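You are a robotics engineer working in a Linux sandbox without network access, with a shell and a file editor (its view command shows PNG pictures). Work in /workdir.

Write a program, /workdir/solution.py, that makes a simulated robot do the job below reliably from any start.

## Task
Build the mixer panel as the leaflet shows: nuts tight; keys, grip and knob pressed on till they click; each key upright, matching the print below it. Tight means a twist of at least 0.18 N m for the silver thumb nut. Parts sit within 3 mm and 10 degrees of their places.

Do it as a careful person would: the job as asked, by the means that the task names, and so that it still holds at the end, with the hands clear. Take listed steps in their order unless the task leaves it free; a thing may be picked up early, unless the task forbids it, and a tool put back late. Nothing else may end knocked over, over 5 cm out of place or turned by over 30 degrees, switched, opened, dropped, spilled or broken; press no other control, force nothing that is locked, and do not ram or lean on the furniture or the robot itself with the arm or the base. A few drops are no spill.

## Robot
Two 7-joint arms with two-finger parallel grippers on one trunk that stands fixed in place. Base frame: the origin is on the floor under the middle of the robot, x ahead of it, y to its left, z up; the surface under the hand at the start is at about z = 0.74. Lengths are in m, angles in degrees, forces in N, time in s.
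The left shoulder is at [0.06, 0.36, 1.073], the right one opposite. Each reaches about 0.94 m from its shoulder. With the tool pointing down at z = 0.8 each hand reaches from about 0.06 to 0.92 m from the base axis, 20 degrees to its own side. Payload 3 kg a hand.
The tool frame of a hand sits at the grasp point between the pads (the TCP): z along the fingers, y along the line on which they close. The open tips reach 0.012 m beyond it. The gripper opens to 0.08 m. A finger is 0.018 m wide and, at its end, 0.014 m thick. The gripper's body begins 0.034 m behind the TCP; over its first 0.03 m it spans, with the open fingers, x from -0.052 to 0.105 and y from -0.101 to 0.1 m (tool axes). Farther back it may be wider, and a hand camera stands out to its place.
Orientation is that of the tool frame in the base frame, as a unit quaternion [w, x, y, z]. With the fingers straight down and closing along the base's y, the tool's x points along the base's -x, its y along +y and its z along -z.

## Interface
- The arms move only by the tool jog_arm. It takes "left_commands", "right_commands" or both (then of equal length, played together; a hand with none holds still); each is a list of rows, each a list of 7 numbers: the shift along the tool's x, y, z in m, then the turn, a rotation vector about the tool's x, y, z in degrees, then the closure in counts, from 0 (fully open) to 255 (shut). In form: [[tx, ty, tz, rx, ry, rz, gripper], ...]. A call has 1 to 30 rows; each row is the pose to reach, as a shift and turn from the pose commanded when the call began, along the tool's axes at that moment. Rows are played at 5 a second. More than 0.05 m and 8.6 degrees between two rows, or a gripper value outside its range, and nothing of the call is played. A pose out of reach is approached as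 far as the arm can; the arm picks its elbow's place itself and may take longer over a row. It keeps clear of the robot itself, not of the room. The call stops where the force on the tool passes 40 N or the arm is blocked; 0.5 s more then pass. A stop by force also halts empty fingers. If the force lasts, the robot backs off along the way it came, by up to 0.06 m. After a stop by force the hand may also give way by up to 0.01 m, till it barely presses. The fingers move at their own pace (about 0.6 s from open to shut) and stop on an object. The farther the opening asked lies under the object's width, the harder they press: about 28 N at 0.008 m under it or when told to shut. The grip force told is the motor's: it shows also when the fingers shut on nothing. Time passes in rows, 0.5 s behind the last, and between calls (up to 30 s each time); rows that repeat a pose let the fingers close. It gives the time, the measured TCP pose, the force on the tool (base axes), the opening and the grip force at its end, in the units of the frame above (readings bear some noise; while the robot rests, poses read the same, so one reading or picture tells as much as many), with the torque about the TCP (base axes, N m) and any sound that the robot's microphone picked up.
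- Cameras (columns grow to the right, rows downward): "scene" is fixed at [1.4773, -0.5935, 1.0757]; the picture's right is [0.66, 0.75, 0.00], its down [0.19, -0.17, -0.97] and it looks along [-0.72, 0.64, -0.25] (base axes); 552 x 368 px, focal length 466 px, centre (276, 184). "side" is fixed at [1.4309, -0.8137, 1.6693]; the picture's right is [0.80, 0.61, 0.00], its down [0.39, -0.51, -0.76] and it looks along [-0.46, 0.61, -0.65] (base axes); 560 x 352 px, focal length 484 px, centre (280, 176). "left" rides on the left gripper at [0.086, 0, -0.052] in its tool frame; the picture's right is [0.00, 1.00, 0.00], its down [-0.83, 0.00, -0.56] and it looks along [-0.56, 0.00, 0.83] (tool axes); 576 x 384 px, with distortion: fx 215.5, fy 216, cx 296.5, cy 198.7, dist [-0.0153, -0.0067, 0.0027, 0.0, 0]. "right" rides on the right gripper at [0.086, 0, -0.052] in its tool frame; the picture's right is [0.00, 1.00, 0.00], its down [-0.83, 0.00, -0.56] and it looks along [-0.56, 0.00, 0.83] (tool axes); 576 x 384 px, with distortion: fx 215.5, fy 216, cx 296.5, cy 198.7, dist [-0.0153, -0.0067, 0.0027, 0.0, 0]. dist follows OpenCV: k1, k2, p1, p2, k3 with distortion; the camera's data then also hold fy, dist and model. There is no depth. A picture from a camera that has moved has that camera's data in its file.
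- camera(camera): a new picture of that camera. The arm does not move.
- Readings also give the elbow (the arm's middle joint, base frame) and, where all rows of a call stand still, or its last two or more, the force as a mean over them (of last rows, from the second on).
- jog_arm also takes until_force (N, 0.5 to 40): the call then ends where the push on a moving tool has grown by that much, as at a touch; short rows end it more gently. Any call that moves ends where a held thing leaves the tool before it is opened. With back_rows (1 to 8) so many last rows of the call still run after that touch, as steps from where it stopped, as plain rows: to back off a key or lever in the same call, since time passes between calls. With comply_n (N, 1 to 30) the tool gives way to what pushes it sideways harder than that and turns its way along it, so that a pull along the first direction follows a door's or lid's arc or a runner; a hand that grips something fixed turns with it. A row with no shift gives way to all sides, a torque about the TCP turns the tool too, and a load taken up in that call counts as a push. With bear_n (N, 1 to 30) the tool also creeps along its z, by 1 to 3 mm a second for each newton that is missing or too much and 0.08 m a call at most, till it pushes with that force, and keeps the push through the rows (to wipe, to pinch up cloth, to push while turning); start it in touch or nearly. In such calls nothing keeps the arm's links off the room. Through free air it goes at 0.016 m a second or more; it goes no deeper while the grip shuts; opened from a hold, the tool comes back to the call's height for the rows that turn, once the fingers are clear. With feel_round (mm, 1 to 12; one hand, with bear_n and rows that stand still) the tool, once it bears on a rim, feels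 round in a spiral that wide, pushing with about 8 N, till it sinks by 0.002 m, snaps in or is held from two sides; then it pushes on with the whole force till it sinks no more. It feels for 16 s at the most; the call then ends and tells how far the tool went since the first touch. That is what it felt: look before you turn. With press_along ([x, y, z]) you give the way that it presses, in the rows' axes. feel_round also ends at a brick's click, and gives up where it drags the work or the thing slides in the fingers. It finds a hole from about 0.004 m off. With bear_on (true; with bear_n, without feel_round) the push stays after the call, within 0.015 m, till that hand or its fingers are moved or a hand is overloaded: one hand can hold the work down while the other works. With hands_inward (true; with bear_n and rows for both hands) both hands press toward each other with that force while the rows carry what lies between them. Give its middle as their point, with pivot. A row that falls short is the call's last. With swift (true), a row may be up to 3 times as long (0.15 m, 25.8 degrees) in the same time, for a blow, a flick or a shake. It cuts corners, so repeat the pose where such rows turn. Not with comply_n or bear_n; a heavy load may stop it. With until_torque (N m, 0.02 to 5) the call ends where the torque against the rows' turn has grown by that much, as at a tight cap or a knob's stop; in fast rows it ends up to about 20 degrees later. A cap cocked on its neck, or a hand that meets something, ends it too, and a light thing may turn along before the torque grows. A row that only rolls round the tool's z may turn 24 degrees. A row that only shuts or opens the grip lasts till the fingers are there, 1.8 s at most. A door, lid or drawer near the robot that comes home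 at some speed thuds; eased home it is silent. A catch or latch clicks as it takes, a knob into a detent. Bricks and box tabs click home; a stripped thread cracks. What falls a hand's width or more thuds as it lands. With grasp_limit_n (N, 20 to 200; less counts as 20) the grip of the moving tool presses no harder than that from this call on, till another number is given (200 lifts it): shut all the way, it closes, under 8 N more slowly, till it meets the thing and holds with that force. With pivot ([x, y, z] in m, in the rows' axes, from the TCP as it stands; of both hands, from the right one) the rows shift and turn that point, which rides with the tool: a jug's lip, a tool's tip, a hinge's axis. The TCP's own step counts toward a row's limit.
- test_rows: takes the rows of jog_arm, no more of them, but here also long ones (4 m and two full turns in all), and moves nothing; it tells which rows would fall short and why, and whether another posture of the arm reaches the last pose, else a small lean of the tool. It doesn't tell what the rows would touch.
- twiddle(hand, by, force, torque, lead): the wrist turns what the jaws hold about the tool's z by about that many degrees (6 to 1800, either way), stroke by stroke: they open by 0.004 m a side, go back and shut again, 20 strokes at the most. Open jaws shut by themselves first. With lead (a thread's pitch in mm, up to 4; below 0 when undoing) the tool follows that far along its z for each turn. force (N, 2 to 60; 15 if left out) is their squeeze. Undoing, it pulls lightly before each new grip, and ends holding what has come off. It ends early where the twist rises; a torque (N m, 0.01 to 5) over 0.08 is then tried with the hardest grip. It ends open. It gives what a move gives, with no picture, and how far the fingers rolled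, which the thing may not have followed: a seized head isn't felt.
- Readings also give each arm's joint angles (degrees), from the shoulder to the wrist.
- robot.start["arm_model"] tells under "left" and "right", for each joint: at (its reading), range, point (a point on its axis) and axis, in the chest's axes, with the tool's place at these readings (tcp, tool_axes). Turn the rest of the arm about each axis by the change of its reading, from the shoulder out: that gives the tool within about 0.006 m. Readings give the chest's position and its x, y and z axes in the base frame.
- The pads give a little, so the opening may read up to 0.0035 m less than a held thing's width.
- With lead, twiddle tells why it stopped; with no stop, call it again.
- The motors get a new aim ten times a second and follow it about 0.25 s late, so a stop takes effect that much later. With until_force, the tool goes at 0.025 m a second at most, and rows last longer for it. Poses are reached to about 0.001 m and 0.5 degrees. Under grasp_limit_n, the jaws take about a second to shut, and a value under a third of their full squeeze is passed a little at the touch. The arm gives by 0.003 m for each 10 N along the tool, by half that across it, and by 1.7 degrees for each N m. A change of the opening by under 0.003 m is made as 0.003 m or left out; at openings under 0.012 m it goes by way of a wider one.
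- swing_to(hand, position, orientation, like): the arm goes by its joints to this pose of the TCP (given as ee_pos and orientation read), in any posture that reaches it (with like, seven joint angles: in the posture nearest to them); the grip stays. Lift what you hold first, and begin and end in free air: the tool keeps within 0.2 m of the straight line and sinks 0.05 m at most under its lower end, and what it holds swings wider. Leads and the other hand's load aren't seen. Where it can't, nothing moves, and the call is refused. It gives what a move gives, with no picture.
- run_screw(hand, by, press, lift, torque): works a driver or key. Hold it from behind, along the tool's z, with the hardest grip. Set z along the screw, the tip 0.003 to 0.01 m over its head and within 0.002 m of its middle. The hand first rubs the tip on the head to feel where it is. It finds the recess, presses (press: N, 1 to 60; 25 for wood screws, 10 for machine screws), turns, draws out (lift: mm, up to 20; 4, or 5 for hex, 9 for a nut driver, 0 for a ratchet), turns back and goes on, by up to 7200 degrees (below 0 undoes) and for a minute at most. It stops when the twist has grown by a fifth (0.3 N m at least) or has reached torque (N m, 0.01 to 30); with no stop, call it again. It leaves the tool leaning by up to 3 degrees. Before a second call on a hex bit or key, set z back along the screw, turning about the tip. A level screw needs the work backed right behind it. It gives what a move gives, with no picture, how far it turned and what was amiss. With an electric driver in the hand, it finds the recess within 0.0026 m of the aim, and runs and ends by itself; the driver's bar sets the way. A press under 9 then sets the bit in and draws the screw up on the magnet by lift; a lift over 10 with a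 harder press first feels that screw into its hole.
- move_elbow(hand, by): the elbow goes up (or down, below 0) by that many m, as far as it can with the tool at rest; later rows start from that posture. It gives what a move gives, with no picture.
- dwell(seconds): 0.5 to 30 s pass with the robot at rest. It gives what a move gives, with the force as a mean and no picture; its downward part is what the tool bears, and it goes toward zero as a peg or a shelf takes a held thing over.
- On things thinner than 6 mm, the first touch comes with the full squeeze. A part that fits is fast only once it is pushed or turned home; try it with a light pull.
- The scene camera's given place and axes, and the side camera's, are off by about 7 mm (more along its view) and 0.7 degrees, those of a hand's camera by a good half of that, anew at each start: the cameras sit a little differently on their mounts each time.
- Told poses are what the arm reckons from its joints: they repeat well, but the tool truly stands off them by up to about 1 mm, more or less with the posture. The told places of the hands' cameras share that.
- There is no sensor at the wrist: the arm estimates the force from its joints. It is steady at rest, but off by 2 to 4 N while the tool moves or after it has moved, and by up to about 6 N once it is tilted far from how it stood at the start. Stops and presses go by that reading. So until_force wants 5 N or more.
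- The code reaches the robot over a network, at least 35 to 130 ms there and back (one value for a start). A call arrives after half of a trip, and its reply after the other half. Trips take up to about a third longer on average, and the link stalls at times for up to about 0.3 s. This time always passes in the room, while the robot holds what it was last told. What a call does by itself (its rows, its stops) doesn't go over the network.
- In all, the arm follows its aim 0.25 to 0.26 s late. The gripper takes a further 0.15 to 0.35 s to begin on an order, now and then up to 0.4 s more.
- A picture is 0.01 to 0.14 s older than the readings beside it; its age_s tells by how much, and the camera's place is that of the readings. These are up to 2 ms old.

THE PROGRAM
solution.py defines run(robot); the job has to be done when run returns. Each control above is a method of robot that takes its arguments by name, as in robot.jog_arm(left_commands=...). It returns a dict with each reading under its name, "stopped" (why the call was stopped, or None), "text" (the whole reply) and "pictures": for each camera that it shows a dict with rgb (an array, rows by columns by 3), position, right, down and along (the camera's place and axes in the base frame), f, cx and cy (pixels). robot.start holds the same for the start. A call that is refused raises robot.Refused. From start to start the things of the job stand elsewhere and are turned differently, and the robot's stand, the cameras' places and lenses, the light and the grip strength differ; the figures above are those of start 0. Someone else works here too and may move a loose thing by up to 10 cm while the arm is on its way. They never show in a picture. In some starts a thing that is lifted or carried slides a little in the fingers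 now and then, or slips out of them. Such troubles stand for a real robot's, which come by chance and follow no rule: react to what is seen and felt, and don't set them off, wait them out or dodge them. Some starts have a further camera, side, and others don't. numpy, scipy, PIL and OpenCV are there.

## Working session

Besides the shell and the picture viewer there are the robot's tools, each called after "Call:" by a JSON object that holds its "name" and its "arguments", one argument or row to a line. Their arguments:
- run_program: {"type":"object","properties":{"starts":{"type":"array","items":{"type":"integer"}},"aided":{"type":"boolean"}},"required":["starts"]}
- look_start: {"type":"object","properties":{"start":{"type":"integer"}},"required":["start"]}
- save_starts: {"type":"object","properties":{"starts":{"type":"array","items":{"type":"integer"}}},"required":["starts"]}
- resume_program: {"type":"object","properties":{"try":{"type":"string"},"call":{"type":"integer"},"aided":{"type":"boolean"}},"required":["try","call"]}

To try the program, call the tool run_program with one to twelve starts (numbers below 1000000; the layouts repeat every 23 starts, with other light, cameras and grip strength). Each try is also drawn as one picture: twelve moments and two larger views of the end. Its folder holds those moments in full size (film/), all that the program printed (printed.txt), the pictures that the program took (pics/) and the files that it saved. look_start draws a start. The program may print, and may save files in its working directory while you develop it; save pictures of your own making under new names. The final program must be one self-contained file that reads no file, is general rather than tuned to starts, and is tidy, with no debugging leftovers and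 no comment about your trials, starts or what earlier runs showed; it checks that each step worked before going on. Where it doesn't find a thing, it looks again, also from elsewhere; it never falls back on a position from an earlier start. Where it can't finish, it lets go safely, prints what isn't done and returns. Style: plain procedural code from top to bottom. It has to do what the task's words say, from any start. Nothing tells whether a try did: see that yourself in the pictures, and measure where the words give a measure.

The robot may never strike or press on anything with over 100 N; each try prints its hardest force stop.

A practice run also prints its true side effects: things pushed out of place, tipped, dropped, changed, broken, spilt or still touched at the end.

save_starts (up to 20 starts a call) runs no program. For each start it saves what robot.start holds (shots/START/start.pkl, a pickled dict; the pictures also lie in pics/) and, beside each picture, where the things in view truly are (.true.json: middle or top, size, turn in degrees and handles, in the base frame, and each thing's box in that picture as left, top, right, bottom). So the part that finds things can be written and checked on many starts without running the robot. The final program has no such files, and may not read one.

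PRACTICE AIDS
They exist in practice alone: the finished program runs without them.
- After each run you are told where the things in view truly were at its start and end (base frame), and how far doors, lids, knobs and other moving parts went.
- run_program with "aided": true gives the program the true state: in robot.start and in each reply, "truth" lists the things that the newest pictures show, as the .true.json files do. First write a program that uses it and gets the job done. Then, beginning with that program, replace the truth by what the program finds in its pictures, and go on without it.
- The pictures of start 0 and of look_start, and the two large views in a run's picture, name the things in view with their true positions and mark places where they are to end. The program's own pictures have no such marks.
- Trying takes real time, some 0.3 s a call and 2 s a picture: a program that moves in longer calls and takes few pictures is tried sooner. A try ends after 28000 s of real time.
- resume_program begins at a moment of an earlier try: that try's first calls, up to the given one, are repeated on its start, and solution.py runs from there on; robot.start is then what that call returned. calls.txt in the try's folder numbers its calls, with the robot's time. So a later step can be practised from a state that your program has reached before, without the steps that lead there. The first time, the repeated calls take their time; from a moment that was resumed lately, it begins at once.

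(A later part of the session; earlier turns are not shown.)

```bash
cd /workdir && cat src/d_small.py src/e_room.py src/f_arm.py
```

```text
# ---------------------------------------------------------------- the small parts

COUNTS = {"nut": 4, "red": 4, "green": 4, "yellow": 1, "white": 1, "knob": 1, "grip": 1}
KEYS = ("red", "green", "yellow", "white")
KEY_HALF, KEY_TOP = 0.009, 0.016
NUT_RADIUS, NUT_TOP = 0.013, 0.017
KNOB_RADIUS, KNOB_TOP = 0.01, 0.02
BAR_HALF, BAR_RADIUS, BAR_HEIGHT = 0.022, 0.008, 0.02


def barrel(radius, low, high):
    return np.vstack([circle(0, 0, radius, z, 20)[:, :3] for z in (low, high)])


# The convex pieces of each kind, standing as on the panel.
PIECES = {**{kind: [corners((-KEY_HALF, -KEY_HALF, 0), (KEY_HALF, KEY_HALF, KEY_TOP))] for kind in KEYS},
          "nut": [barrel(NUT_RADIUS, 0.006, NUT_TOP), barrel(0.007, 0, 0.006)],
          "knob": [barrel(KNOB_RADIUS, 0, KNOB_TOP)],
          "grip": [barrel(BAR_RADIUS, -BAR_HALF, BAR_HALF)[:, [2, 0, 1]] + [0, 0, BAR_HEIGHT],
                   corners((-0.009, -0.0075, 0), (0.009, 0.0075, BAR_HEIGHT))]}
# A nut's flanks mirror the table, so only its top stands out.
OUTLINES = {**PIECES, "nut": [circle(0, 0, NUT_RADIUS, NUT_TOP, 20)[:, :3]]}


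def likeness(view, kind):
    """Per pixel, from 0 to 1, how much it looks like a part of this kind."""
    red, green, light = np.moveaxis(view["tint"], -1, 0)

    def ramp(values, low, high):
        return np.clip((values - low) / (high - low), 0, 1)
    neutral = ramp(red, 0.08, 0.26) * ramp(red, 0.85, 0.7) * ramp(np.abs(green - 0.45 * red), 0.16, 0.1)
    if kind == "red":
        return ramp(red - 1.5 * green, 0.25, 0.75)
    if kind == "green":
        return ramp(green - 0.5 * red, 0.1, 0.36) * ramp(red, 0.95, 0.75)
    if kind == "yellow":
        return ramp(red, 0.55, 1.05) * ramp(green - 0.45 * red, 0.0, 0.15)
    if kind == "knob":
        return ramp(-red, 0.1, 0.4)
    if kind == "grip":
        return np.maximum(neutral * ramp(light, 0.25, 0.1), ramp(light, -0.85, -1.15) * ramp(red, -0.3, -0.15))
    return neutral * ramp(light, -0.55, -0.25)


def drawn(view, pieces, pose, pixels, grow=0.0):
    """How far these pixels lie in the picture of a body, from 0 to 1."""
    depth = np.full(len(pixels), -np.inf)
    for piece in pieces:
        hull = cv2.convexHull(project(view, apply(pose, piece)).astype(np.float32), returnPoints=False)[:, 0]
        ends = project(view, apply(pose, piece[hull]))
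        inward = unit(np.roll(ends, -1, 0) - ends) @ [[0, 1], [-1, 0]]
        depth = np.maximum(depth, (pixels @ inward.T - (ends * inward).sum(1)).min(1))
    return np.clip(0.5 + (depth + grow) / 2.5, 0, 1)


def filled(alike, near, convex):
    """The likeness of the largest patch nearby alone, with its legend or hole filled in."""
    labels, count = ndimage.label(cv2.morphologyEx((near & (alike > 0.5)).astype(np.uint8), cv2.MORPH_CLOSE, np.ones((3, 3))))
    if not count:
        return alike
    patch = (labels == 1 + np.argmax(np.bincount(labels.ravel())[1:])).astype(np.uint8)
    if convex:
        cv2.fillConvexPoly(patch, cv2.convexHull(cv2.findNonZero(patch)), 1)
    return np.maximum(alike * cv2.dilate(patch, np.ones((5, 5))), cv2.erode(patch, np.ones((3, 3))))


def fit_outline(view, kind, pose, steps, alike=None):
    """Move a part by a mix of these steps till it covers its picture. Gives the pose and the overlap, 0 to 1."""
    alike = likeness(view, kind) if alike is None else alike
    middle = pose_of(apply(pose, np.vstack(OUTLINES[kind]).mean(0)))

    def moved(shares):
        return nudged(middle, shares @ steps) @ inverse(middle) @ pose
    shares = np.zeros(len(steps))
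    for margin in (8, 4):
        near = np.any([silhouette(view, apply(moved(shares), piece), margin) for piece in OUTLINES[kind]], 0)
        rows, columns = np.nonzero(near & (view["free"] > 0))
        if len(rows) < 30:
            return pose, 0.0
        pixels, seen = np.c_[columns, rows].astype(float), filled(alike, near, len(OUTLINES[kind]) == 1)[rows, columns]
        fit = least_squares(lambda v: np.r_[drawn(view, OUTLINES[kind], moved(v[1:]), pixels, v[0]) - seen, 2 * v[0], 0.3 * v[1:]],
                            np.r_[0, shares], x_scale=0.3, max_nfev=25, xtol=1e-3, ftol=1e-4)
        shares = fit.x[1:]
    model = drawn(view, OUTLINES[kind], moved(shares), pixels, fit.x[0])
    return moved(shares), float(np.minimum(model, seen).sum() / (np.maximum(model, seen).sum() + 1e-6))


ON_TABLE = np.array([[0.005, 0, 0, 0, 0, 0], [0, 0.005, 0, 0, 0, 0], [0, 0, 0, 0, 0, 0.5]])


def resting(kind, x, y, yaw, roll=0.0):
    """A part on the table with its middle over x, y; roll lays it over about its own x."""
    points = np.vstack(PIECES[kind]) @ turn("x", roll).T
    middle = (points.min(0) + points.max(0)) / 2
    return flat_pose(x, y, yaw) @ pose_of([-middle[0], -middle[1], -points[:, 2].min()], turn("x", roll))


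def middle_of(kind, pose):
    points = np.vstack(PIECES[kind])
    return apply(pose, (points.min(0) + points.max(0)) / 2)


def fit_on_table(view, kind, place):
    """The pose of a part that lies about there, and its overlap."""
    alike = likeness(view, kind)
    if kind == "grip":
        guesses = [resting(kind, *place[:2], yaw, roll) for roll in (90, 0) for yaw in range(0, 180 + 2 * roll, 45)]
    else:
        guesses = [resting(kind, *place[:2], yaw) for yaw in ((0, 30, 60) if kind in KEYS else (0,))]
    return max((fit_outline(view, kind, guess, ON_TABLE, alike) for guess in guesses), key=lambda fit: fit[1])


# The strokes of the legends, in mm on the key's top; a word counts as one faint stroke.
UNDERLINE = [(-4, -6.4), (4, -6.4)]
DIGITS = {"1": [(-2.7, 4.3), (0.3, 6), (0.3, -3.6), (-2.8, -3.6), (3.2, -3.6)],
          "2": [(-2.8, 3.8), (-2, 5.5), (0, 6), (2, 5.5), (2.6, 3.6), (1.5, 1.5), (-1.8, -1.3), (-2.9, -3.6), (3.2, -3.6)],
          "3": [(-2.8, 4), (-1.8, 5.7), (0, 6), (2, 5.4), (2.4, 3.6), (1.4, 1.9), (-0.8, 1.3), (1.6, 0.8), (2.7, -1.2),
                (2, -3.2), (0, -3.8), (-2, -3.3), (-3, -1.8)],
          "4": [(1.6, -4), (1.6, 6), (1, 6), (-3.6, -1.4), (3.7, -1.4)]}
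WORD = [(-5, 1.3), (5, 1.3)]


def sketch(*strokes):
    """A blurred picture, 15 mm square, of strokes given with their widths and strengths."""
    canvas = np.zeros((150, 150), np.float32)
    for points, width, strength in strokes:
        cv2.polylines(canvas, [(np.array(points) * [10, -10] + 75).astype(np.int32)], False, strength, int(width * 10))
    return cv2.GaussianBlur(cv2.resize(canvas, (30, 30), interpolation=cv2.INTER_AREA), (0, 0), 1.0)


LEGENDS = {**{kind: {f"{kind} {digit}": sketch((UNDERLINE, 1.3, 1), (stroke, 1.7, 1)) for digit, stroke in DIGITS.items()}
              for kind in ("red", "green")},
           **{kind: {kind: sketch((UNDERLINE, 1.3, 1), (WORD, 4.2, 0.4))} for kind in ("yellow", "white")},
           "nut": {"nut": sketch(([(0, 0), (0, 0)], 6, 1))}}


def read_top(view, kind, pose):
    """What the top of a key or nut shows: its name, its pose with the legend upright, and how well that matches."""
    steps = np.arange(-16.5, 17) * 0.0005
    x, y = np.meshgrid(steps, -steps)
    points = np.stack([x, y, np.full_like(x, NUT_TOP if kind == "nut" else KEY_TOP)], -1)
    readings = []
    for quarter in range(4):
        turned = pose @ flat_pose(0, 0, 90 * quarter, 0)
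        top = lookup(view["smooth"], project(view, apply(turned, points)))
        ink = top[..., 2] if kind in ("red", "green") else -top[..., 0]
        readings += [(name, turned, float(cv2.matchTemplate(np.ascontiguousarray(ink), legend, cv2.TM_CCOEFF_NORMED).max()))
                     for name, legend in LEGENDS[kind].items()]
    return max(readings, key=lambda entry: entry[2])


# ---------------------------------------------------------------- what stands in the room

def box_row(pose, block, margin):
    """An upright box: x, y, cosine and sine of its yaw, half length, half width, top, and the margin to keep."""
    along = heading(yaw_of(pose))
    return [*apply(pose, [*block[:2], 0])[:2], along[0], along[1], block[2], block[3], pose[2, 3] + block[4], margin]


def bounds_row(points, top, margin):
    (x, y), (length, width), yaw = cv2.minAreaRect(np.asarray(points, np.float32)[:, :2] * 1000)
    return [x / 1000, y / 1000, *heading(yaw)[:2], length / 2000, width / 2000, top, margin]


def fixture_rows():
    rows = [bounds_row(footprint, TABLE + BOX_TOP, 0.003) for footprint in world.get("boxes", [])]
    if world.get("leaflet") is not None:
        depth, width = LEAFLET_HALF
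        for share in np.linspace(0, 1, 12, endpoint=False):
            front, back = depth - LEAFLET_LEAN * share, -depth + (2 * depth - LEAFLET_LEAN - 0.01) * share
            rows.append(box_row(world["leaflet"], ((front + back) / 2, 0, (front - back) / 2, width,
                                                   LEAFLET_TOP * (share + 1 / 12)), 0.004))
    return rows


def part_rows(part):
    if part["kind"] in BLOCKS:
        return [box_row(part["pose"], block, 0.001) for block in BLOCKS[part["kind"]]]
    if part["exact"]:
        points = apply(part["pose"], np.vstack(PIECES[part["kind"]]))
        return [bounds_row(points, points[:, 2].max(), 0.001)]
    half = 0.022 if part["kind"] == "grip" else 0.013
    return [box_row(flat_pose(*middle_of(part["kind"], part["pose"])[:2], 0), (0, 0, half, half, 0.02), 0.003)]


def obstacles(*ignored):
    """The boxes that stand for the fixtures and for all parts but these and those in a hand."""
    rows = fixture_rows()
    for part in world.get("parts", []):
        if not part.get("held") and not any(part is other for other in ignored):
            rows += part_rows(part)
    return np.array(rows).reshape(-1, 8)


def distances(points, boxes):
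    """From each point to each box, less that box's margin."""
    x, y = points[:, :1] - boxes[:, 0], points[:, 1:2] - boxes[:, 1]
    beyond = np.stack([np.abs(x * boxes[:, 2] + y * boxes[:, 3]) - boxes[:, 4],
                       np.abs(y * boxes[:, 2] - x * boxes[:, 3]) - boxes[:, 5], points[:, 2:3] - boxes[:, 6]])
    return np.sqrt((beyond.clip(0) ** 2).sum(0)) + beyond.max(0).clip(None, 0) - boxes[:, 7]


def least_distance(points, boxes, radii=0.0):
    """The least distance between balls and boxes, 0.05 at the most."""
    middle = (points.min(0) + points.max(0)) / 2
    reach = np.linalg.norm(points - middle, axis=1).max() + np.max(radii) + 0.05
    boxes = boxes[(distances(middle[None], boxes)[0] < reach) & (boxes[:, 6] > (points[:, 2] - radii).min() - 0.05)]
    return min(0.05, float((distances(points, boxes).min(1) - radii).min())) if len(boxes) else 0.05


def cell_values(cells, points):
    """Values of a map at these places."""
    rows = np.clip(((points[..., 0] - MAP_X[0, 0]) / CELL).round().astype(int), 0, cells.shape[0] - 1)
    columns = np.clip(((points[..., 1] - MAP_Y[0, 0]) / CELL).round().astype(int), 0, cells.shape[1] - 1)
    return cells[rows, columns]


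def hidden_by(view, boxes, grow=2, floor=TABLE):
    """The pixels that these boxes cover, from a level up."""
    mask = np.zeros(view["rgb"].shape[:2], bool)
    for x, y, cos, sin, half_x, half_y, top, _ in boxes[boxes[:, 6] > floor]:
        frame = flat_pose(x, y, np.degrees(np.arctan2(sin, cos)), 0)
        mask |= silhouette(view, apply(frame, corners((-half_x, -half_y, floor), (half_x, half_y, top))), grow)
    return mask


def patches(view, kind, allowed):
    """Patches of a kind's colour and about its size: for each its place, its size against the kind's, its brightness."""
    mask = cv2.morphologyEx((likeness(view, kind) > 0.5).astype(np.uint8), cv2.MORPH_CLOSE, np.ones((3, 3)))
    count, labels, stats, centres = cv2.connectedComponentsWithStats(mask * allowed)
    found = []
    for label in np.flatnonzero((stats[:, 4] > 12) & (stats[:, 4] < 6000) & (np.arange(count) > 0)):
        place = on_plane(view, centres[label], TABLE + 0.012)[0]
        if np.linalg.norm(place - view["camera"][:3, 3]) > 0.75 or cell_values(world["inland"], place) < 0.01:
            continue
        usual = cv2.contourArea(cv2.convexHull(project(view, apply(resting(kind, *place[:2], 0), np.vstack(PIECES[kind])))
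                                               .astype(np.float32)))
        inside = labels == label
        size = stats[label, 4] / (usual + 1)
        cut_off = (mask > 0) & ~inside & ndimage.binary_dilation(inside, np.ones((3, 3)))
        if 0.22 < size < 2.6 and cut_off.sum() < 0.9 * np.sqrt(stats[label, 4]):
            found.append((place, size, float(view["tint"][inside, 2].mean())))
    return found


def spot_small(views, boxes):
    """The small parts outside these boxes, as pairs of a kind and a place, the surest first.

    The white key passes for a nut until it is seen from close by.
    """
    allowed = [(view["free"] > 0) & ~hidden_by(view, boxes, 1) for view in views]
    found = []
    for kind in ("red", "green", "yellow", "knob", "grip", "nut"):
        groups = []
        for view, mask in zip(views, allowed):
            for place, size, light in patches(view, kind, mask):
                if light < -0.35 if kind == "grip" else light > 0.05 or kind != "nut":
                    weight = min(size, 1.0) ** 2 / np.linalg.norm(place - view["camera"][:3, 3]) ** 2
                    group = next((g for g in groups if np.linalg.norm(g[0] / g[1] - place) < 0.022), None)
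                    if group is None:
                        groups.append([weight * place, weight])
                    else:
                        group[:] = group[0] + weight * place, group[1] + weight
            if kind not in ("grip", "nut"):
                mask &= ~ndimage.binary_dilation(likeness(view, kind) > 0.7, iterations=2)
        for total, weight in sorted(groups, key=lambda g: -g[1]):
            if all(np.linalg.norm(total / weight - place) > 0.018 for _, place in found):
                found.append((kind, total / weight))
    return found


# ---------------------------------------------------------------- what an arm can do

SIDE = {"left": 1.0, "right": -1.0}
SHOULDER = np.array([0.06, 0.36, 1.073])
UPPER_ARM, FOREARM, ELBOW_STEP, WRIST_STEP, HAND_LENGTH = 0.316, 0.384, 0.0825, 0.088, 0.2104
UP = np.array([0.0, 0.0, 1.0])
LONGEST, LIMB_RADIUS = 0.711, 0.062
SIXTHS = np.linspace(0, 1, 6)[:, None]
ROLL_RANGE = (-195.0, 105.0)


def cross(a, b):
    return np.array([a[1] * b[2] - a[2] * b[1], a[2] * b[0] - a[0] * b[2], a[0] * b[1] - a[1] * b[0]])


def shoulder_of(hand):
    return SHOULDER * [1, SIDE[hand], 1]


def stretch(hand, points):
    """The level distance of places from the shoulder."""
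    return np.linalg.norm(np.asarray(points)[..., :2] - shoulder_of(hand)[:2], axis=-1)


def bearing(hand, place):
    """The direction from the shoulder to a place."""
    offset = place[:2] - shoulder_of(hand)[:2]
    return float(np.degrees(np.arctan2(offset[1], offset[0])))


def posture(hand, pose):
    """The arm, elbow up, with the tool at this pose; None if it can't. Strain grows toward its limits.

    The limbs are the middles of balls that make up the wrist, the forearm with its bulge, and the elbow.
    """
    shoulder, fingers = shoulder_of(hand), pose[:3, 2]
    hub = pose[:3, 3] - HAND_LENGTH * fingers
    upper, fore = np.hypot(UPPER_ARM, ELBOW_STEP), np.hypot(FOREARM, ELBOW_STEP)
    hinge = normal = unit(cross(UP, hub - shoulder))
    for _ in range(4):
        wrist = hub - WRIST_STEP * unit(cross(fingers, hinge))
        span = float(np.linalg.norm(wrist - shoulder))
        if not 0.25 < span < LONGEST + 0.04:
            return None
        line = (wrist - shoulder) / span
        normal = unit(cross(UP, line))
        above = cross(line, normal)
        bend = np.arccos(min(1.0, (fore ** 2 + span ** 2 - upper ** 2) / (2 * fore * span)))
        lean = bend + np.arctan2(ELBOW_STEP, FOREARM)
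        forearm = np.cos(lean) * line - np.sin(lean) * above
        hinge = cross(forearm, fingers)
        hinge = unit(hinge * np.sign(hinge @ normal) + 0.03 * normal)
    link = unit(cross(fingers, hinge))
    twist = np.degrees(np.arccos(min(1.0, hinge @ normal)))
    flex = np.degrees(np.arctan2(forearm @ link, forearm @ fingers))
    roll = wrap(SIDE[hand] * np.degrees(np.arctan2(-link @ pose[:3, 1], -link @ pose[:3, 0])) + 45) - 45
    if span > LONGEST or twist > 70 or not -22 < flex < 165 or not ROLL_RANGE[0] < roll < ROLL_RANGE[1]:
        return None
    elbow = wrist - fore * (np.cos(bend) * line - np.sin(bend) * above)
    strain = (max(0.0, span - 0.66) / 0.04) ** 2 + (max(0.0, abs(roll + 45) - 110) / 35) ** 2 + (twist / 50) ** 2
    limbs = np.vstack([hub + 0.075 * SIXTHS * fingers, wrist - FOREARM * SIXTHS * forearm, wrist - 0.035 * hinge, elbow,
                       wrist - 0.2 * SIXTHS * forearm + (0.08 - 0.04 * SIXTHS ** 2) * hinge,
                       0.3 * shoulder + 0.7 * elbow + 0.03 * UP])
    return {"elbow": elbow, "limbs": limbs, "roll": roll, "strain": strain}


def lattice(low, high, step):
    """Points all over the faces of a box."""
    axes = [np.linspace(a, b, max(2, int(np.ceil((b - a) / step)) + 1)) for a, b in zip(low, high)]
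    points = np.stack(np.meshgrid(*axes), -1).reshape(-1, 3)
    return points[((points == low) | (points == high)).any(1)]


FINGER = np.vstack([lattice((-0.009, 0.0, -0.008), (0.009, 0.014, 0.012), 0.007),
                    lattice((-0.01, 0.005, -0.022), (0.01, 0.021, -0.016), 0.01),
                    lattice((-0.011, 0.003, -0.034), (0.011, 0.028, -0.028), 0.013)])
PALM = np.vstack([lattice((-0.032, -0.101, -0.1), (0.032, 0.101, -0.035), 0.022),
                  lattice((-0.052, -0.045, -0.085), (-0.034, 0.045, -0.044), 0.015),
                  lattice((0.045, -0.035, -0.075), (0.105, 0.035, -0.036), 0.018)])


def clearance(hand, pose, opening, boxes, load=None):
    """How far hand, arm and load stay from the table and the boxes, 0.05 at the most; -1 out of reach."""
    arm = posture(hand, pose)
    if arm is None:
        return -1.0
    finger = FINGER + [0, opening / 2, 0]
    groups = [apply(pose, np.vstack([finger, finger * [1, -1, 1]])), apply(pose, PALM)]
    least = min(group[:, 2].min() - TABLE for group in groups)
    if load is not None:
        groups.append(apply(pose, load))
    least = min(least, arm["limbs"][:, 2].min() - TABLE - LIMB_RADIUS, least_distance(arm["limbs"], boxes, LIMB_RADIUS))
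    return min([least] + [least_distance(group, boxes) for group in groups])


def unwound(hand, pose):
    """The tool's yaw, counted through the turns that the wrist allows."""
    direction = bearing(hand, pose[:3, 3] - 0.1 * pose[:3, 2])
    return direction + SIDE[hand] * (wrap(SIDE[hand] * (yaw_of(pose) - direction) + 45) - 45)


def between(hand, first, second):
    """Poses from one to the other, a row apart."""
    swing = unwound(hand, second) - unwound(hand, first)
    rest = cv2.Rodrigues(first[:3, :3].T @ turn("z", -swing) @ second[:3, :3])[0]
    shift = second[:3, 3] - first[:3, 3]
    count = int(max(np.linalg.norm(shift) / 0.036, np.hypot(swing, np.degrees(np.linalg.norm(rest))) / 8.2)) + 1
    return [pose_of(first[:3, 3] + share * shift, turn("z", share * swing) @ first[:3, :3] @ cv2.Rodrigues(share * rest)[0])
            for share in np.arange(1, count + 1) / count]


def route(hand, start, goal, opening, boxes, load=None):
    """A clear way for the tool, as poses a row apart; None if there is none."""
    ends = [(pose, clearance(hand, pose, opening, boxes, load)) for pose in (start, goal)]
    verdicts = {}

    def passable(first, second):
        key = first.tobytes() + second.tobytes()
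        if key not in verdicts:
            upright = np.linalg.norm((first - second)[:2, 3]) < 0.002 and gap(first, second)[1] < 2
            leg = between(hand, first, second)
            samples = [pose for before, after in zip([first] + leg, leg)
                       for pose in (after, pose_of((before + after)[:3, 3] / 2, after[:3, :3]))]
            verdicts[key] = all(clearance(hand, pose, opening, boxes, load) >= least_room(pose, upright)
                                for pose in samples[len(leg)::3] + samples)
        return verdicts[key]

    def least_room(pose, upright):
        """Close to a tight end, the way may be as tight as that end."""
        return min([0.013] + [room - 0.002 + (0 if upright and gap(pose, end)[0] < 0.1 else 0.12 * gap(pose, end)[0])
                              for end, room in ends if room > -1 or gap(pose, end)[0] < 0.04])

    def exits(end):
        inward = unit((shoulder_of(hand) - end[:3, 3]) * [1, 1, 0])
        ways = [[end]]
        for rise in (0.0, 0.025, 0.05, 0.09, 0.15, 0.24, 0.34):
            if end[2, 3] + rise < 1.2:
                first = [end] + [raised(end, min(rise, 0.05))] * bool(rise and end[2, 3] < TABLE + 0.12)
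                ways += [first + [shifted(end, rise * UP + back * inward)] for back in (0.0, 0.06, 0.14, -0.09)
                         if rise or back > 0]
        return [way for way in ways if len(way) == 1 or posture(hand, way[-1])]

    def length(stops):
        return sum(np.linalg.norm((a - b)[:3, 3]) + 0.01 for a, b in zip(stops, stops[1:]))
    for stops in sorted((out + back[::-1] for out in exits(start) for back in exits(goal)), key=length):
        legs = [leg for leg in zip(stops, stops[1:]) if not np.allclose(*leg, atol=1e-5)]
        if all(passable(*leg) for leg in sorted(legs, key=lambda leg: gap(*leg)[0] + gap(*leg)[1])):
            return [pose for leg in legs for pose in between(hand, *leg) + [leg[1]]]
    return None
```

```bash
cd /workdir && cat src/g_robot.py src/h_survey.py src/i_inspect.py
```

```text
# ---------------------------------------------------------------- moving and looking

WIDE_OPEN = 0.08


def note(reply):
    robot_state["readings"].update({name: value for name, value in reply.items() if name != "pictures"})
    return reply


def reading(hand, name):
    return np.array(robot_state["readings"][f"{hand}_{name}"], float)


def tcp(hand):
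    w, x, y, z = reading(hand, "orientation")
    return pose_of(reading(hand, "ee_pos"), Rotation.from_quat([x, y, z, w]).as_matrix())


def connect(robot):
    robot_state.clear()
    world.clear()
    robot_state.update(robot=robot, readings={})
    note(robot.start)
    for hand in HANDS:
        robot_state[hand] = {"aim": tcp(hand), "jaws": WIDE_OPEN, "correction": None, "mounts": [], "load": None}


def play(hand, poses, jaws=None, **options):
    """Lead the tool through poses that lie a row apart. Gives the last reply."""
    arm = robot_state[hand]
    arm["jaws"] = arm["jaws"] if jaws is None else jaws
    closure = int(round(255 * (1 - np.clip(arm["jaws"] / WIDE_OPEN, 0, 1))))
    for first in range(0, len(poses), 30):
        steps = [difference(arm["aim"], pose) for pose in poses[first:first + 30]]
        rows = [[*map(float, step[:3]), *map(float, np.degrees(step[3:])), closure] for step in steps]
        reply = note(robot_state["robot"].jog_arm(**{f"{hand}_commands": rows}, **options))
        arm["aim"] = poses[first:first + 30][-1]
        distance, angle = gap(arm["aim"], tcp(hand))
        if reply["stopped"] or "bear_n" in options or distance > 0.008 or angle > 4:
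            arm["aim"] = tcp(hand)
            break
    return reply


def line(start, goal, step=0.02):
    """Poses along a short straight way."""
    distance, angle = gap(start, goal)
    count = int(max(distance / step, angle / 6)) + 1
    return [nudged(start, difference(start, goal) * k / count) for k in range(1, count + 1)]


def slide(hand, goal, step=0.02, jaws=None, **options):
    return play(hand, line(robot_state[hand]["aim"], goal, step) + [goal], jaws, **options)


def set_jaws(hand, opening):
    """Open or shut the jaws. Gives the opening that they reach."""
    play(hand, [robot_state[hand]["aim"]] * 3, opening)
    return float(reading(hand, "opening"))


def settle(hand, goal):
    """Take out what the tool stands off a pose that it was sent to."""
    arm = robot_state[hand]
    for _ in range(2):
        distance, angle = gap(tcp(hand), goal)
        if distance < 0.0005 and angle < 0.4 or distance > 0.01:
            break
        slide(hand, arm["aim"] @ inverse(tcp(hand)) @ goal)
    arm["aim"] = goal


def raise_elbow(hand):
    """Bring the elbow back up where it has drifted to the side."""
    arm = posture(hand, tcp(hand))
    if arm is not None and np.linalg.norm(arm["elbow"] - reading(hand, "elbow")) > 0.07:
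        try:
            note(robot_state["robot"].move_elbow(hand=hand, by=float(max(0.01, arm["elbow"][2] - reading(hand, "elbow")[2]))))
        except robot_state["robot"].Refused:
            pass


def resting_pose(hand):
    return tool_pose([0.5, 0.5 * SIDE[hand], 1.1], 15 * SIDE[hand])


def travel(hand, goal, jaws=None, make_room=True):
    """Bring the tool to a pose by a clear way; the other arm steps aside first."""
    other = HANDS[1 - HANDS.index(hand)]
    if make_room and gap(robot_state[other]["aim"], resting_pose(other))[0] > 0.02:
        travel(other, resting_pose(other), make_room=False)
    arm = robot_state[hand]
    for _ in range(3):
        opening = max(float(reading(hand, "opening")), arm["jaws"] if jaws is None else jaws)
        poses = route(hand, arm["aim"], goal, opening, obstacles(), arm["load"])
        if poses is None:
            raise Trouble(f"the {hand} hand finds no clear way")
        reply = play(hand, poses or [goal], jaws)
        if reply["stopped"] and (arm["load"] is not None or "force" in reply["stopped"]):
            raise Trouble(f"the {hand} hand was stopped on its way: {reply['stopped']}")
        if gap(tcp(hand), goal)[0] < 0.008 and gap(tcp(hand), goal)[1] < 4:
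            raise_elbow(hand)
            return
        raise_elbow(hand)
    raise Trouble(f"the {hand} hand does not get to its place")


def look(hand):
    """A view of this hand's camera."""
    arm = robot_state[hand]
    picture = robot_state["robot"].camera(camera=hand)["pictures"][hand]
    arm["mounts"].append(difference(NOMINAL_MOUNT, inverse(tcp(hand)) @ told_camera(picture)))
    arm["view"] = view_of(hand, picture, float(reading(hand, "opening")))
    return arm["view"]


def view_of(hand, picture, opening=WIDE_OPEN):
    arm = robot_state[hand]
    return make_view(picture, hand, opening, arm["correction"], nudged(NOMINAL_MOUNT, np.median(arm["mounts"], 0)))


def look_from(hand, pose, jaws=WIDE_OPEN):
    travel(hand, pose, jaws)
    return look(hand)


def in_picture(hand, tool, points):
    """The share of points that the camera would see above the fingers."""
    camera = tool @ NOMINAL_MOUNT
    column, row = project(robot_state[hand]["view"], points, camera).T
    ahead = (points - camera[:3, 3]) @ camera[:3, 2] > 0.02
    return float(np.mean(ahead & (column > 15) & (column < 560) & (row > 10) & (row < 250)))


def vantage_points(hand, target, distances):
    """Tool poses from which the camera sees a place, each with the slant of that sight and the arm's strain."""
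    boxes, poses = obstacles(), []
    for yaw, ahead, pitch, distance in itertools.product(range(0, 360, 20), (6, 22, 38), (-18, 0, 18, 35), distances):
        ray = np.sin(np.radians(ahead - pitch)) * heading(yaw) - np.cos(np.radians(ahead - pitch)) * UP
        tool = tool_pose(np.zeros(3), yaw, pitch)
        tool[:3, 3] = target - distance * ray - tool[:3, :3] @ CAMERA_PLACE
        if clearance(hand, tool, WIDE_OPEN, boxes) > 0.012:
            poses.append((tool, abs(ahead - pitch), posture(hand, tool)["strain"] + abs(pitch) / 60))
    return poses


def effort(hand, tool, start=None):
    """How far the hand has to go and turn."""
    start = robot_state[hand]["aim"] if start is None else start
    return gap(start, tool)[0] / 0.2 + abs(unwound(hand, tool) - unwound(hand, start)) / 45 \
        + np.linalg.norm(start[:3, 2] - tool[:3, 2])


# ---------------------------------------------------------------- finding things

def part_named(name):
    return next((part for part in world["parts"] if part["name"] == name), None)


def small_parts():
    return [part for part in world["parts"] if part["kind"] in COUNTS]


def place_of(part):
    return middle_of(part["kind"], part["pose"]) if part["kind"] in COUNTS else part["pose"][:3, 3]


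def covered_boxes():
    """The boxes in whose pictures no loose small part is to be looked for."""
    rows = fixture_rows()
    for part in world["parts"]:
        if part["kind"] in BLOCKS:
            top = WALL_TOP if part["kind"] == "chassis" else 0.003
            rows += part_rows(part) + [box_row(part["pose"], (0, 0, *HALF_SIZE[part["kind"]], top), 0)]
        elif part["fitted"]:
            rows += part_rows(part)
    return np.array(rows).reshape(-1, 8)


def overview():
    """Views of the whole table from high above."""
    views = []
    for hand in HANDS:
        for x, y, pitch in ((0.52, 0.33, 25), (0.74, 0.22, 3)):
            travel(hand, tool_pose([x, y * SIDE[hand], 1.12], 0, pitch), WIDE_OPEN, make_room="parts" in world)
            views.append(look(hand))
    return views


def map_room(views):
    shares = colour_map(views)
    table = spot_table(shares)
    world.update(inland=ndimage.distance_transform_edt(table) * CELL, leaflet=spot_leaflet(shares, table),
                 boxes=spot_boxes(shares, table))
    world.setdefault("parts", [])
    return shares


def list_large(shares):
    """Enter the large parts that are not yet on the chassis. Gives the names of those not found."""
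    missing = []
    for name in BLOCKS:
        part = part_named(name)
        if part is not None and part["fitted"]:
            continue
        pose, score = spot_large(name, shares, world["inland"] > 0.02)
        if score < 0.42:
            missing.append(name)
        elif part is None:
            world["parts"].append({"name": name, "kind": name, "pose": pose, "exact": False, "fitted": False})
        else:
            turned = name == "chassis" and abs(wrap(yaw_of(pose) - yaw_of(part["pose"]))) > 90
            part.update(pose=pose @ flat_pose(0, 0, 180 * turned, 0), exact=False)
    return missing


def list_small(views):
    """Enter the loose small parts anew; what is known of one that has not moved is kept."""
    known = [part for part in small_parts() if not part["fitted"]]
    world["parts"] = [part for part in world["parts"] if not any(part is other for other in known)]
    for kind, place in spot_small(views, covered_boxes()):
        same = [part for part in known if np.linalg.norm(place_of(part)[:2] - place[:2]) < 0.012
                and part["kind"] in (kind, "white" if kind == "nut" else kind)]
        if same and not any(same[0] is part for part in world["parts"]):
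            world["parts"].append(same[0])
        elif not same:
            world["parts"].append({"name": None, "kind": kind, "pose": resting(kind, *place[:2], 0), "exact": False,
                                   "fitted": False})


def calibrate(hand):
    """Find how this hand's camera truly sits, from views all round the nearest flat part."""
    for part in sorted(map(part_named, ("plate", "board")), key=lambda p: np.linalg.norm(place_of(p) - shoulder_of(hand))):
        points = apply(part["pose"], EDGES[part["kind"]][::5, :3])
        choices = [(tool, strain + 6 * (1 - in_picture(hand, tool, points)))
                   for tool, _, strain in vantage_points(hand, place_of(part), (0.17, 0.24))
                   if in_picture(hand, tool, points) > 0.55]
        chosen = []
        while choices and len(chosen) < 6:
            chosen.append(max(choices, key=lambda c: min([100] + [gap(c[0], tool)[1] + 150 * gap(c[0], tool)[0]
                                                                 for tool in chosen]) - 8 * c[1])[0])
        views = []
        for tool in sorted(chosen, key=lambda tool: posture(hand, tool)["roll"]):
            views.append(look_from(hand, tool))
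            if len(views) == 1:
                part["pose"] = spot_near(views, part)
        robot_state[hand]["correction"] = solve_mount(views, part["kind"], part["pose"])
        if robot_state[hand]["correction"] is not None:
            views = [view_of(hand, view["picture"]) for view in views]
            part["pose"] = fit_edges(views, EDGES[part["kind"]], part["pose"])[0]
            return
    raise Trouble(f"the {hand} hand's camera could not be calibrated")


def spot_near(views, part):
    """A rough pose of a large part that lies at most a hand's width from where it was."""
    near = np.hypot(MAP_X - part["pose"][0, 3], MAP_Y - part["pose"][1, 3]) < 0.13
    yaws = np.arange(-48, 49, 3) + yaw_of(part["pose"])
    level = part["pose"][2, 3]
    return best_match(colour_map(views, level), lambda x, y: pattern(part["kind"], x, y), 0.19, near, yaws, level)[0]


def survey():
    """Map the room, calibrate both cameras and list the parts."""
    for hand in HANDS:
        slide(hand, raised(tcp(hand), max(0.0, 1.12 - tcp(hand)[2, 3])), jaws=WIDE_OPEN)
    views = overview()
    missing = list_large(map_room(views))
    if missing:
        raise Trouble(f"not found: {', '.join(missing)}")
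    list_small(views)
    for hand in HANDS[::-1]:
        calibrate(hand)
    views = [view_of(view["hand"], view["picture"]) for view in views]
    map_room(views)
    list_small(views)


# ---------------------------------------------------------------- looking at one part

class Moved(Trouble):
    """A part is not where it was."""


def measure_small(view, part):
    """Enter a loose small part's exact pose and its name."""
    kinds = ("nut", "white") if part["kind"] == "nut" and not part["exact"] else (part["kind"],)
    allowed = (view["free"] > 0) & ~hidden_by(view, covered_boxes(), 0)
    places = [place for place, _, _ in patches(view, part["kind"], allowed)
              if np.linalg.norm((place - place_of(part))[:2]) < 0.025]
    best = None
    for place, kind in itertools.product(places or [place_of(part)], kinds):
        pose, overlap = fit_on_table(view, kind, place)
        name, pose, match = read_top(view, kind, pose) if kind in LEGENDS else (kind, pose, 1.0)
        if overlap > 0.78 and match > 0.6 and (best is None or overlap + match > best[0]):
            best = (overlap + match, {"kind": kind, "name": name, "pose": pose, "exact": True})
    if best is None:
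        raise Moved(f"a {part['name'] or part['kind']} part is not where it was")
    part.update(best[1])


def measure_large(view, part):
    """Enter the exact pose of a large part that lies on the table."""
    fits = [fit_edges([view], EDGES[part["kind"]], guess, (12, 8, 5, 3, 2, 1.5))
            for guess in (spot_near([view], part), part["pose"])]
    pose, share, _ = fits[int(fits[1][1] > fits[0][1] + 0.1)]
    if share < 0.55:
        raise Moved(f"the {part['name']} is not where it was")
    part.update(pose=pose, exact=True)


def best_vantage(part, hands=HANDS, near=None):
    """A hand and a tool pose for a close look at a part, best near a given pose of the tool."""
    small = part["kind"] in COUNTS
    points = apply(part["pose"], np.vstack(PIECES[part["kind"]]) if small else EDGES[part["kind"]][::4, :3])
    for distances in ((0.125,), (0.17, 0.22)) if small else ((0.15, 0.21), (0.28,)):
        choices = [(slant / 15 + strain + 8 * (1 - in_picture(hand, tool, points))
                    + (effort(hand, tool) if near is None else 2 * effort(hand, tool, near)), hand, tool)
                   for hand in hands for tool, slant, strain in vantage_points(hand, place_of(part), distances)]
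        if choices:
            return min(choices, key=lambda choice: choice[0])[1:]
    raise Trouble(f"no hand gets a look at the {part['name'] or part['kind']}")


def inspect(part, hands=HANDS, near=None):
    view = look_from(*best_vantage(part, hands, near))
    (measure_small if part["kind"] in COUNTS else measure_large)(view, part)
    return view


def find_front(chassis):
    """Turn the chassis' frame so that the orange stripe is on its front wall."""
    along = np.linspace(-0.12, 0.12, 25)
    walls = [apply(chassis["pose"], np.c_[along, np.full(25, 0.075 * side), np.full(25, 0.006)]) for side in (-1, 1)]
    choices = []
    for hand, (number, wall) in itertools.product(HANDS, enumerate(walls)):
        outward = chassis["pose"][:3, 1] * (2 * number - 1)
        for target in (wall[5], wall[19]):
            for tool, _, strain in vantage_points(hand, target, (0.17, 0.26)):
                facing = unit((tool @ NOMINAL_MOUNT)[:3, 3] - target) @ outward
                if facing > 0.3:
                    choices.append((strain + effort(hand, tool) - 5 * min(facing, 0.6) - 4 * in_picture(hand, tool, wall),
                                    hand, number, tool))
    bare = [0, 0]
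    while choices:
        _, hand, number, tool = min(choices, key=lambda choice: choice[0])
        view = look_from(hand, tool)
        strip = np.stack([walls[number] + [0, 0, z] for z in np.arange(-0.008, 0.018, 0.001)])
        tint = lookup(view["tint"], project(view, strip))
        in_sight = lookup(view["free"], project(view, strip)).min(0) > 0.99
        orange = ((tint[..., 0] > 0.9) & (tint[..., 1] < 0.7 * tint[..., 0])).any(0)[in_sight]
        dark = (np.median(tint[10:20, :, 2], 0) < -0.2)[in_sight]
        bare[number] += in_sight.sum() > 10 and dark.mean() > 0.7 and orange.mean() < 0.2
        if in_sight.sum() > 6 and orange.mean() > 0.6:
            front = number
        elif bare[number] >= 2 or bare[number] and all(choice[2] == number for choice in choices):
            front = 1 - number
        else:
            others = [choice for choice in choices if choice[2] != number]
            choices = others + [(cost + 3, *rest) for cost, *rest in choices if rest[1] == number and gap(rest[2], tool)[1] > 30]
            continue
        chassis["pose"] = chassis["pose"] @ flat_pose(0, 0, 180 * front, 0)
        return
    raise Trouble("the chassis' front can't be told")
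```

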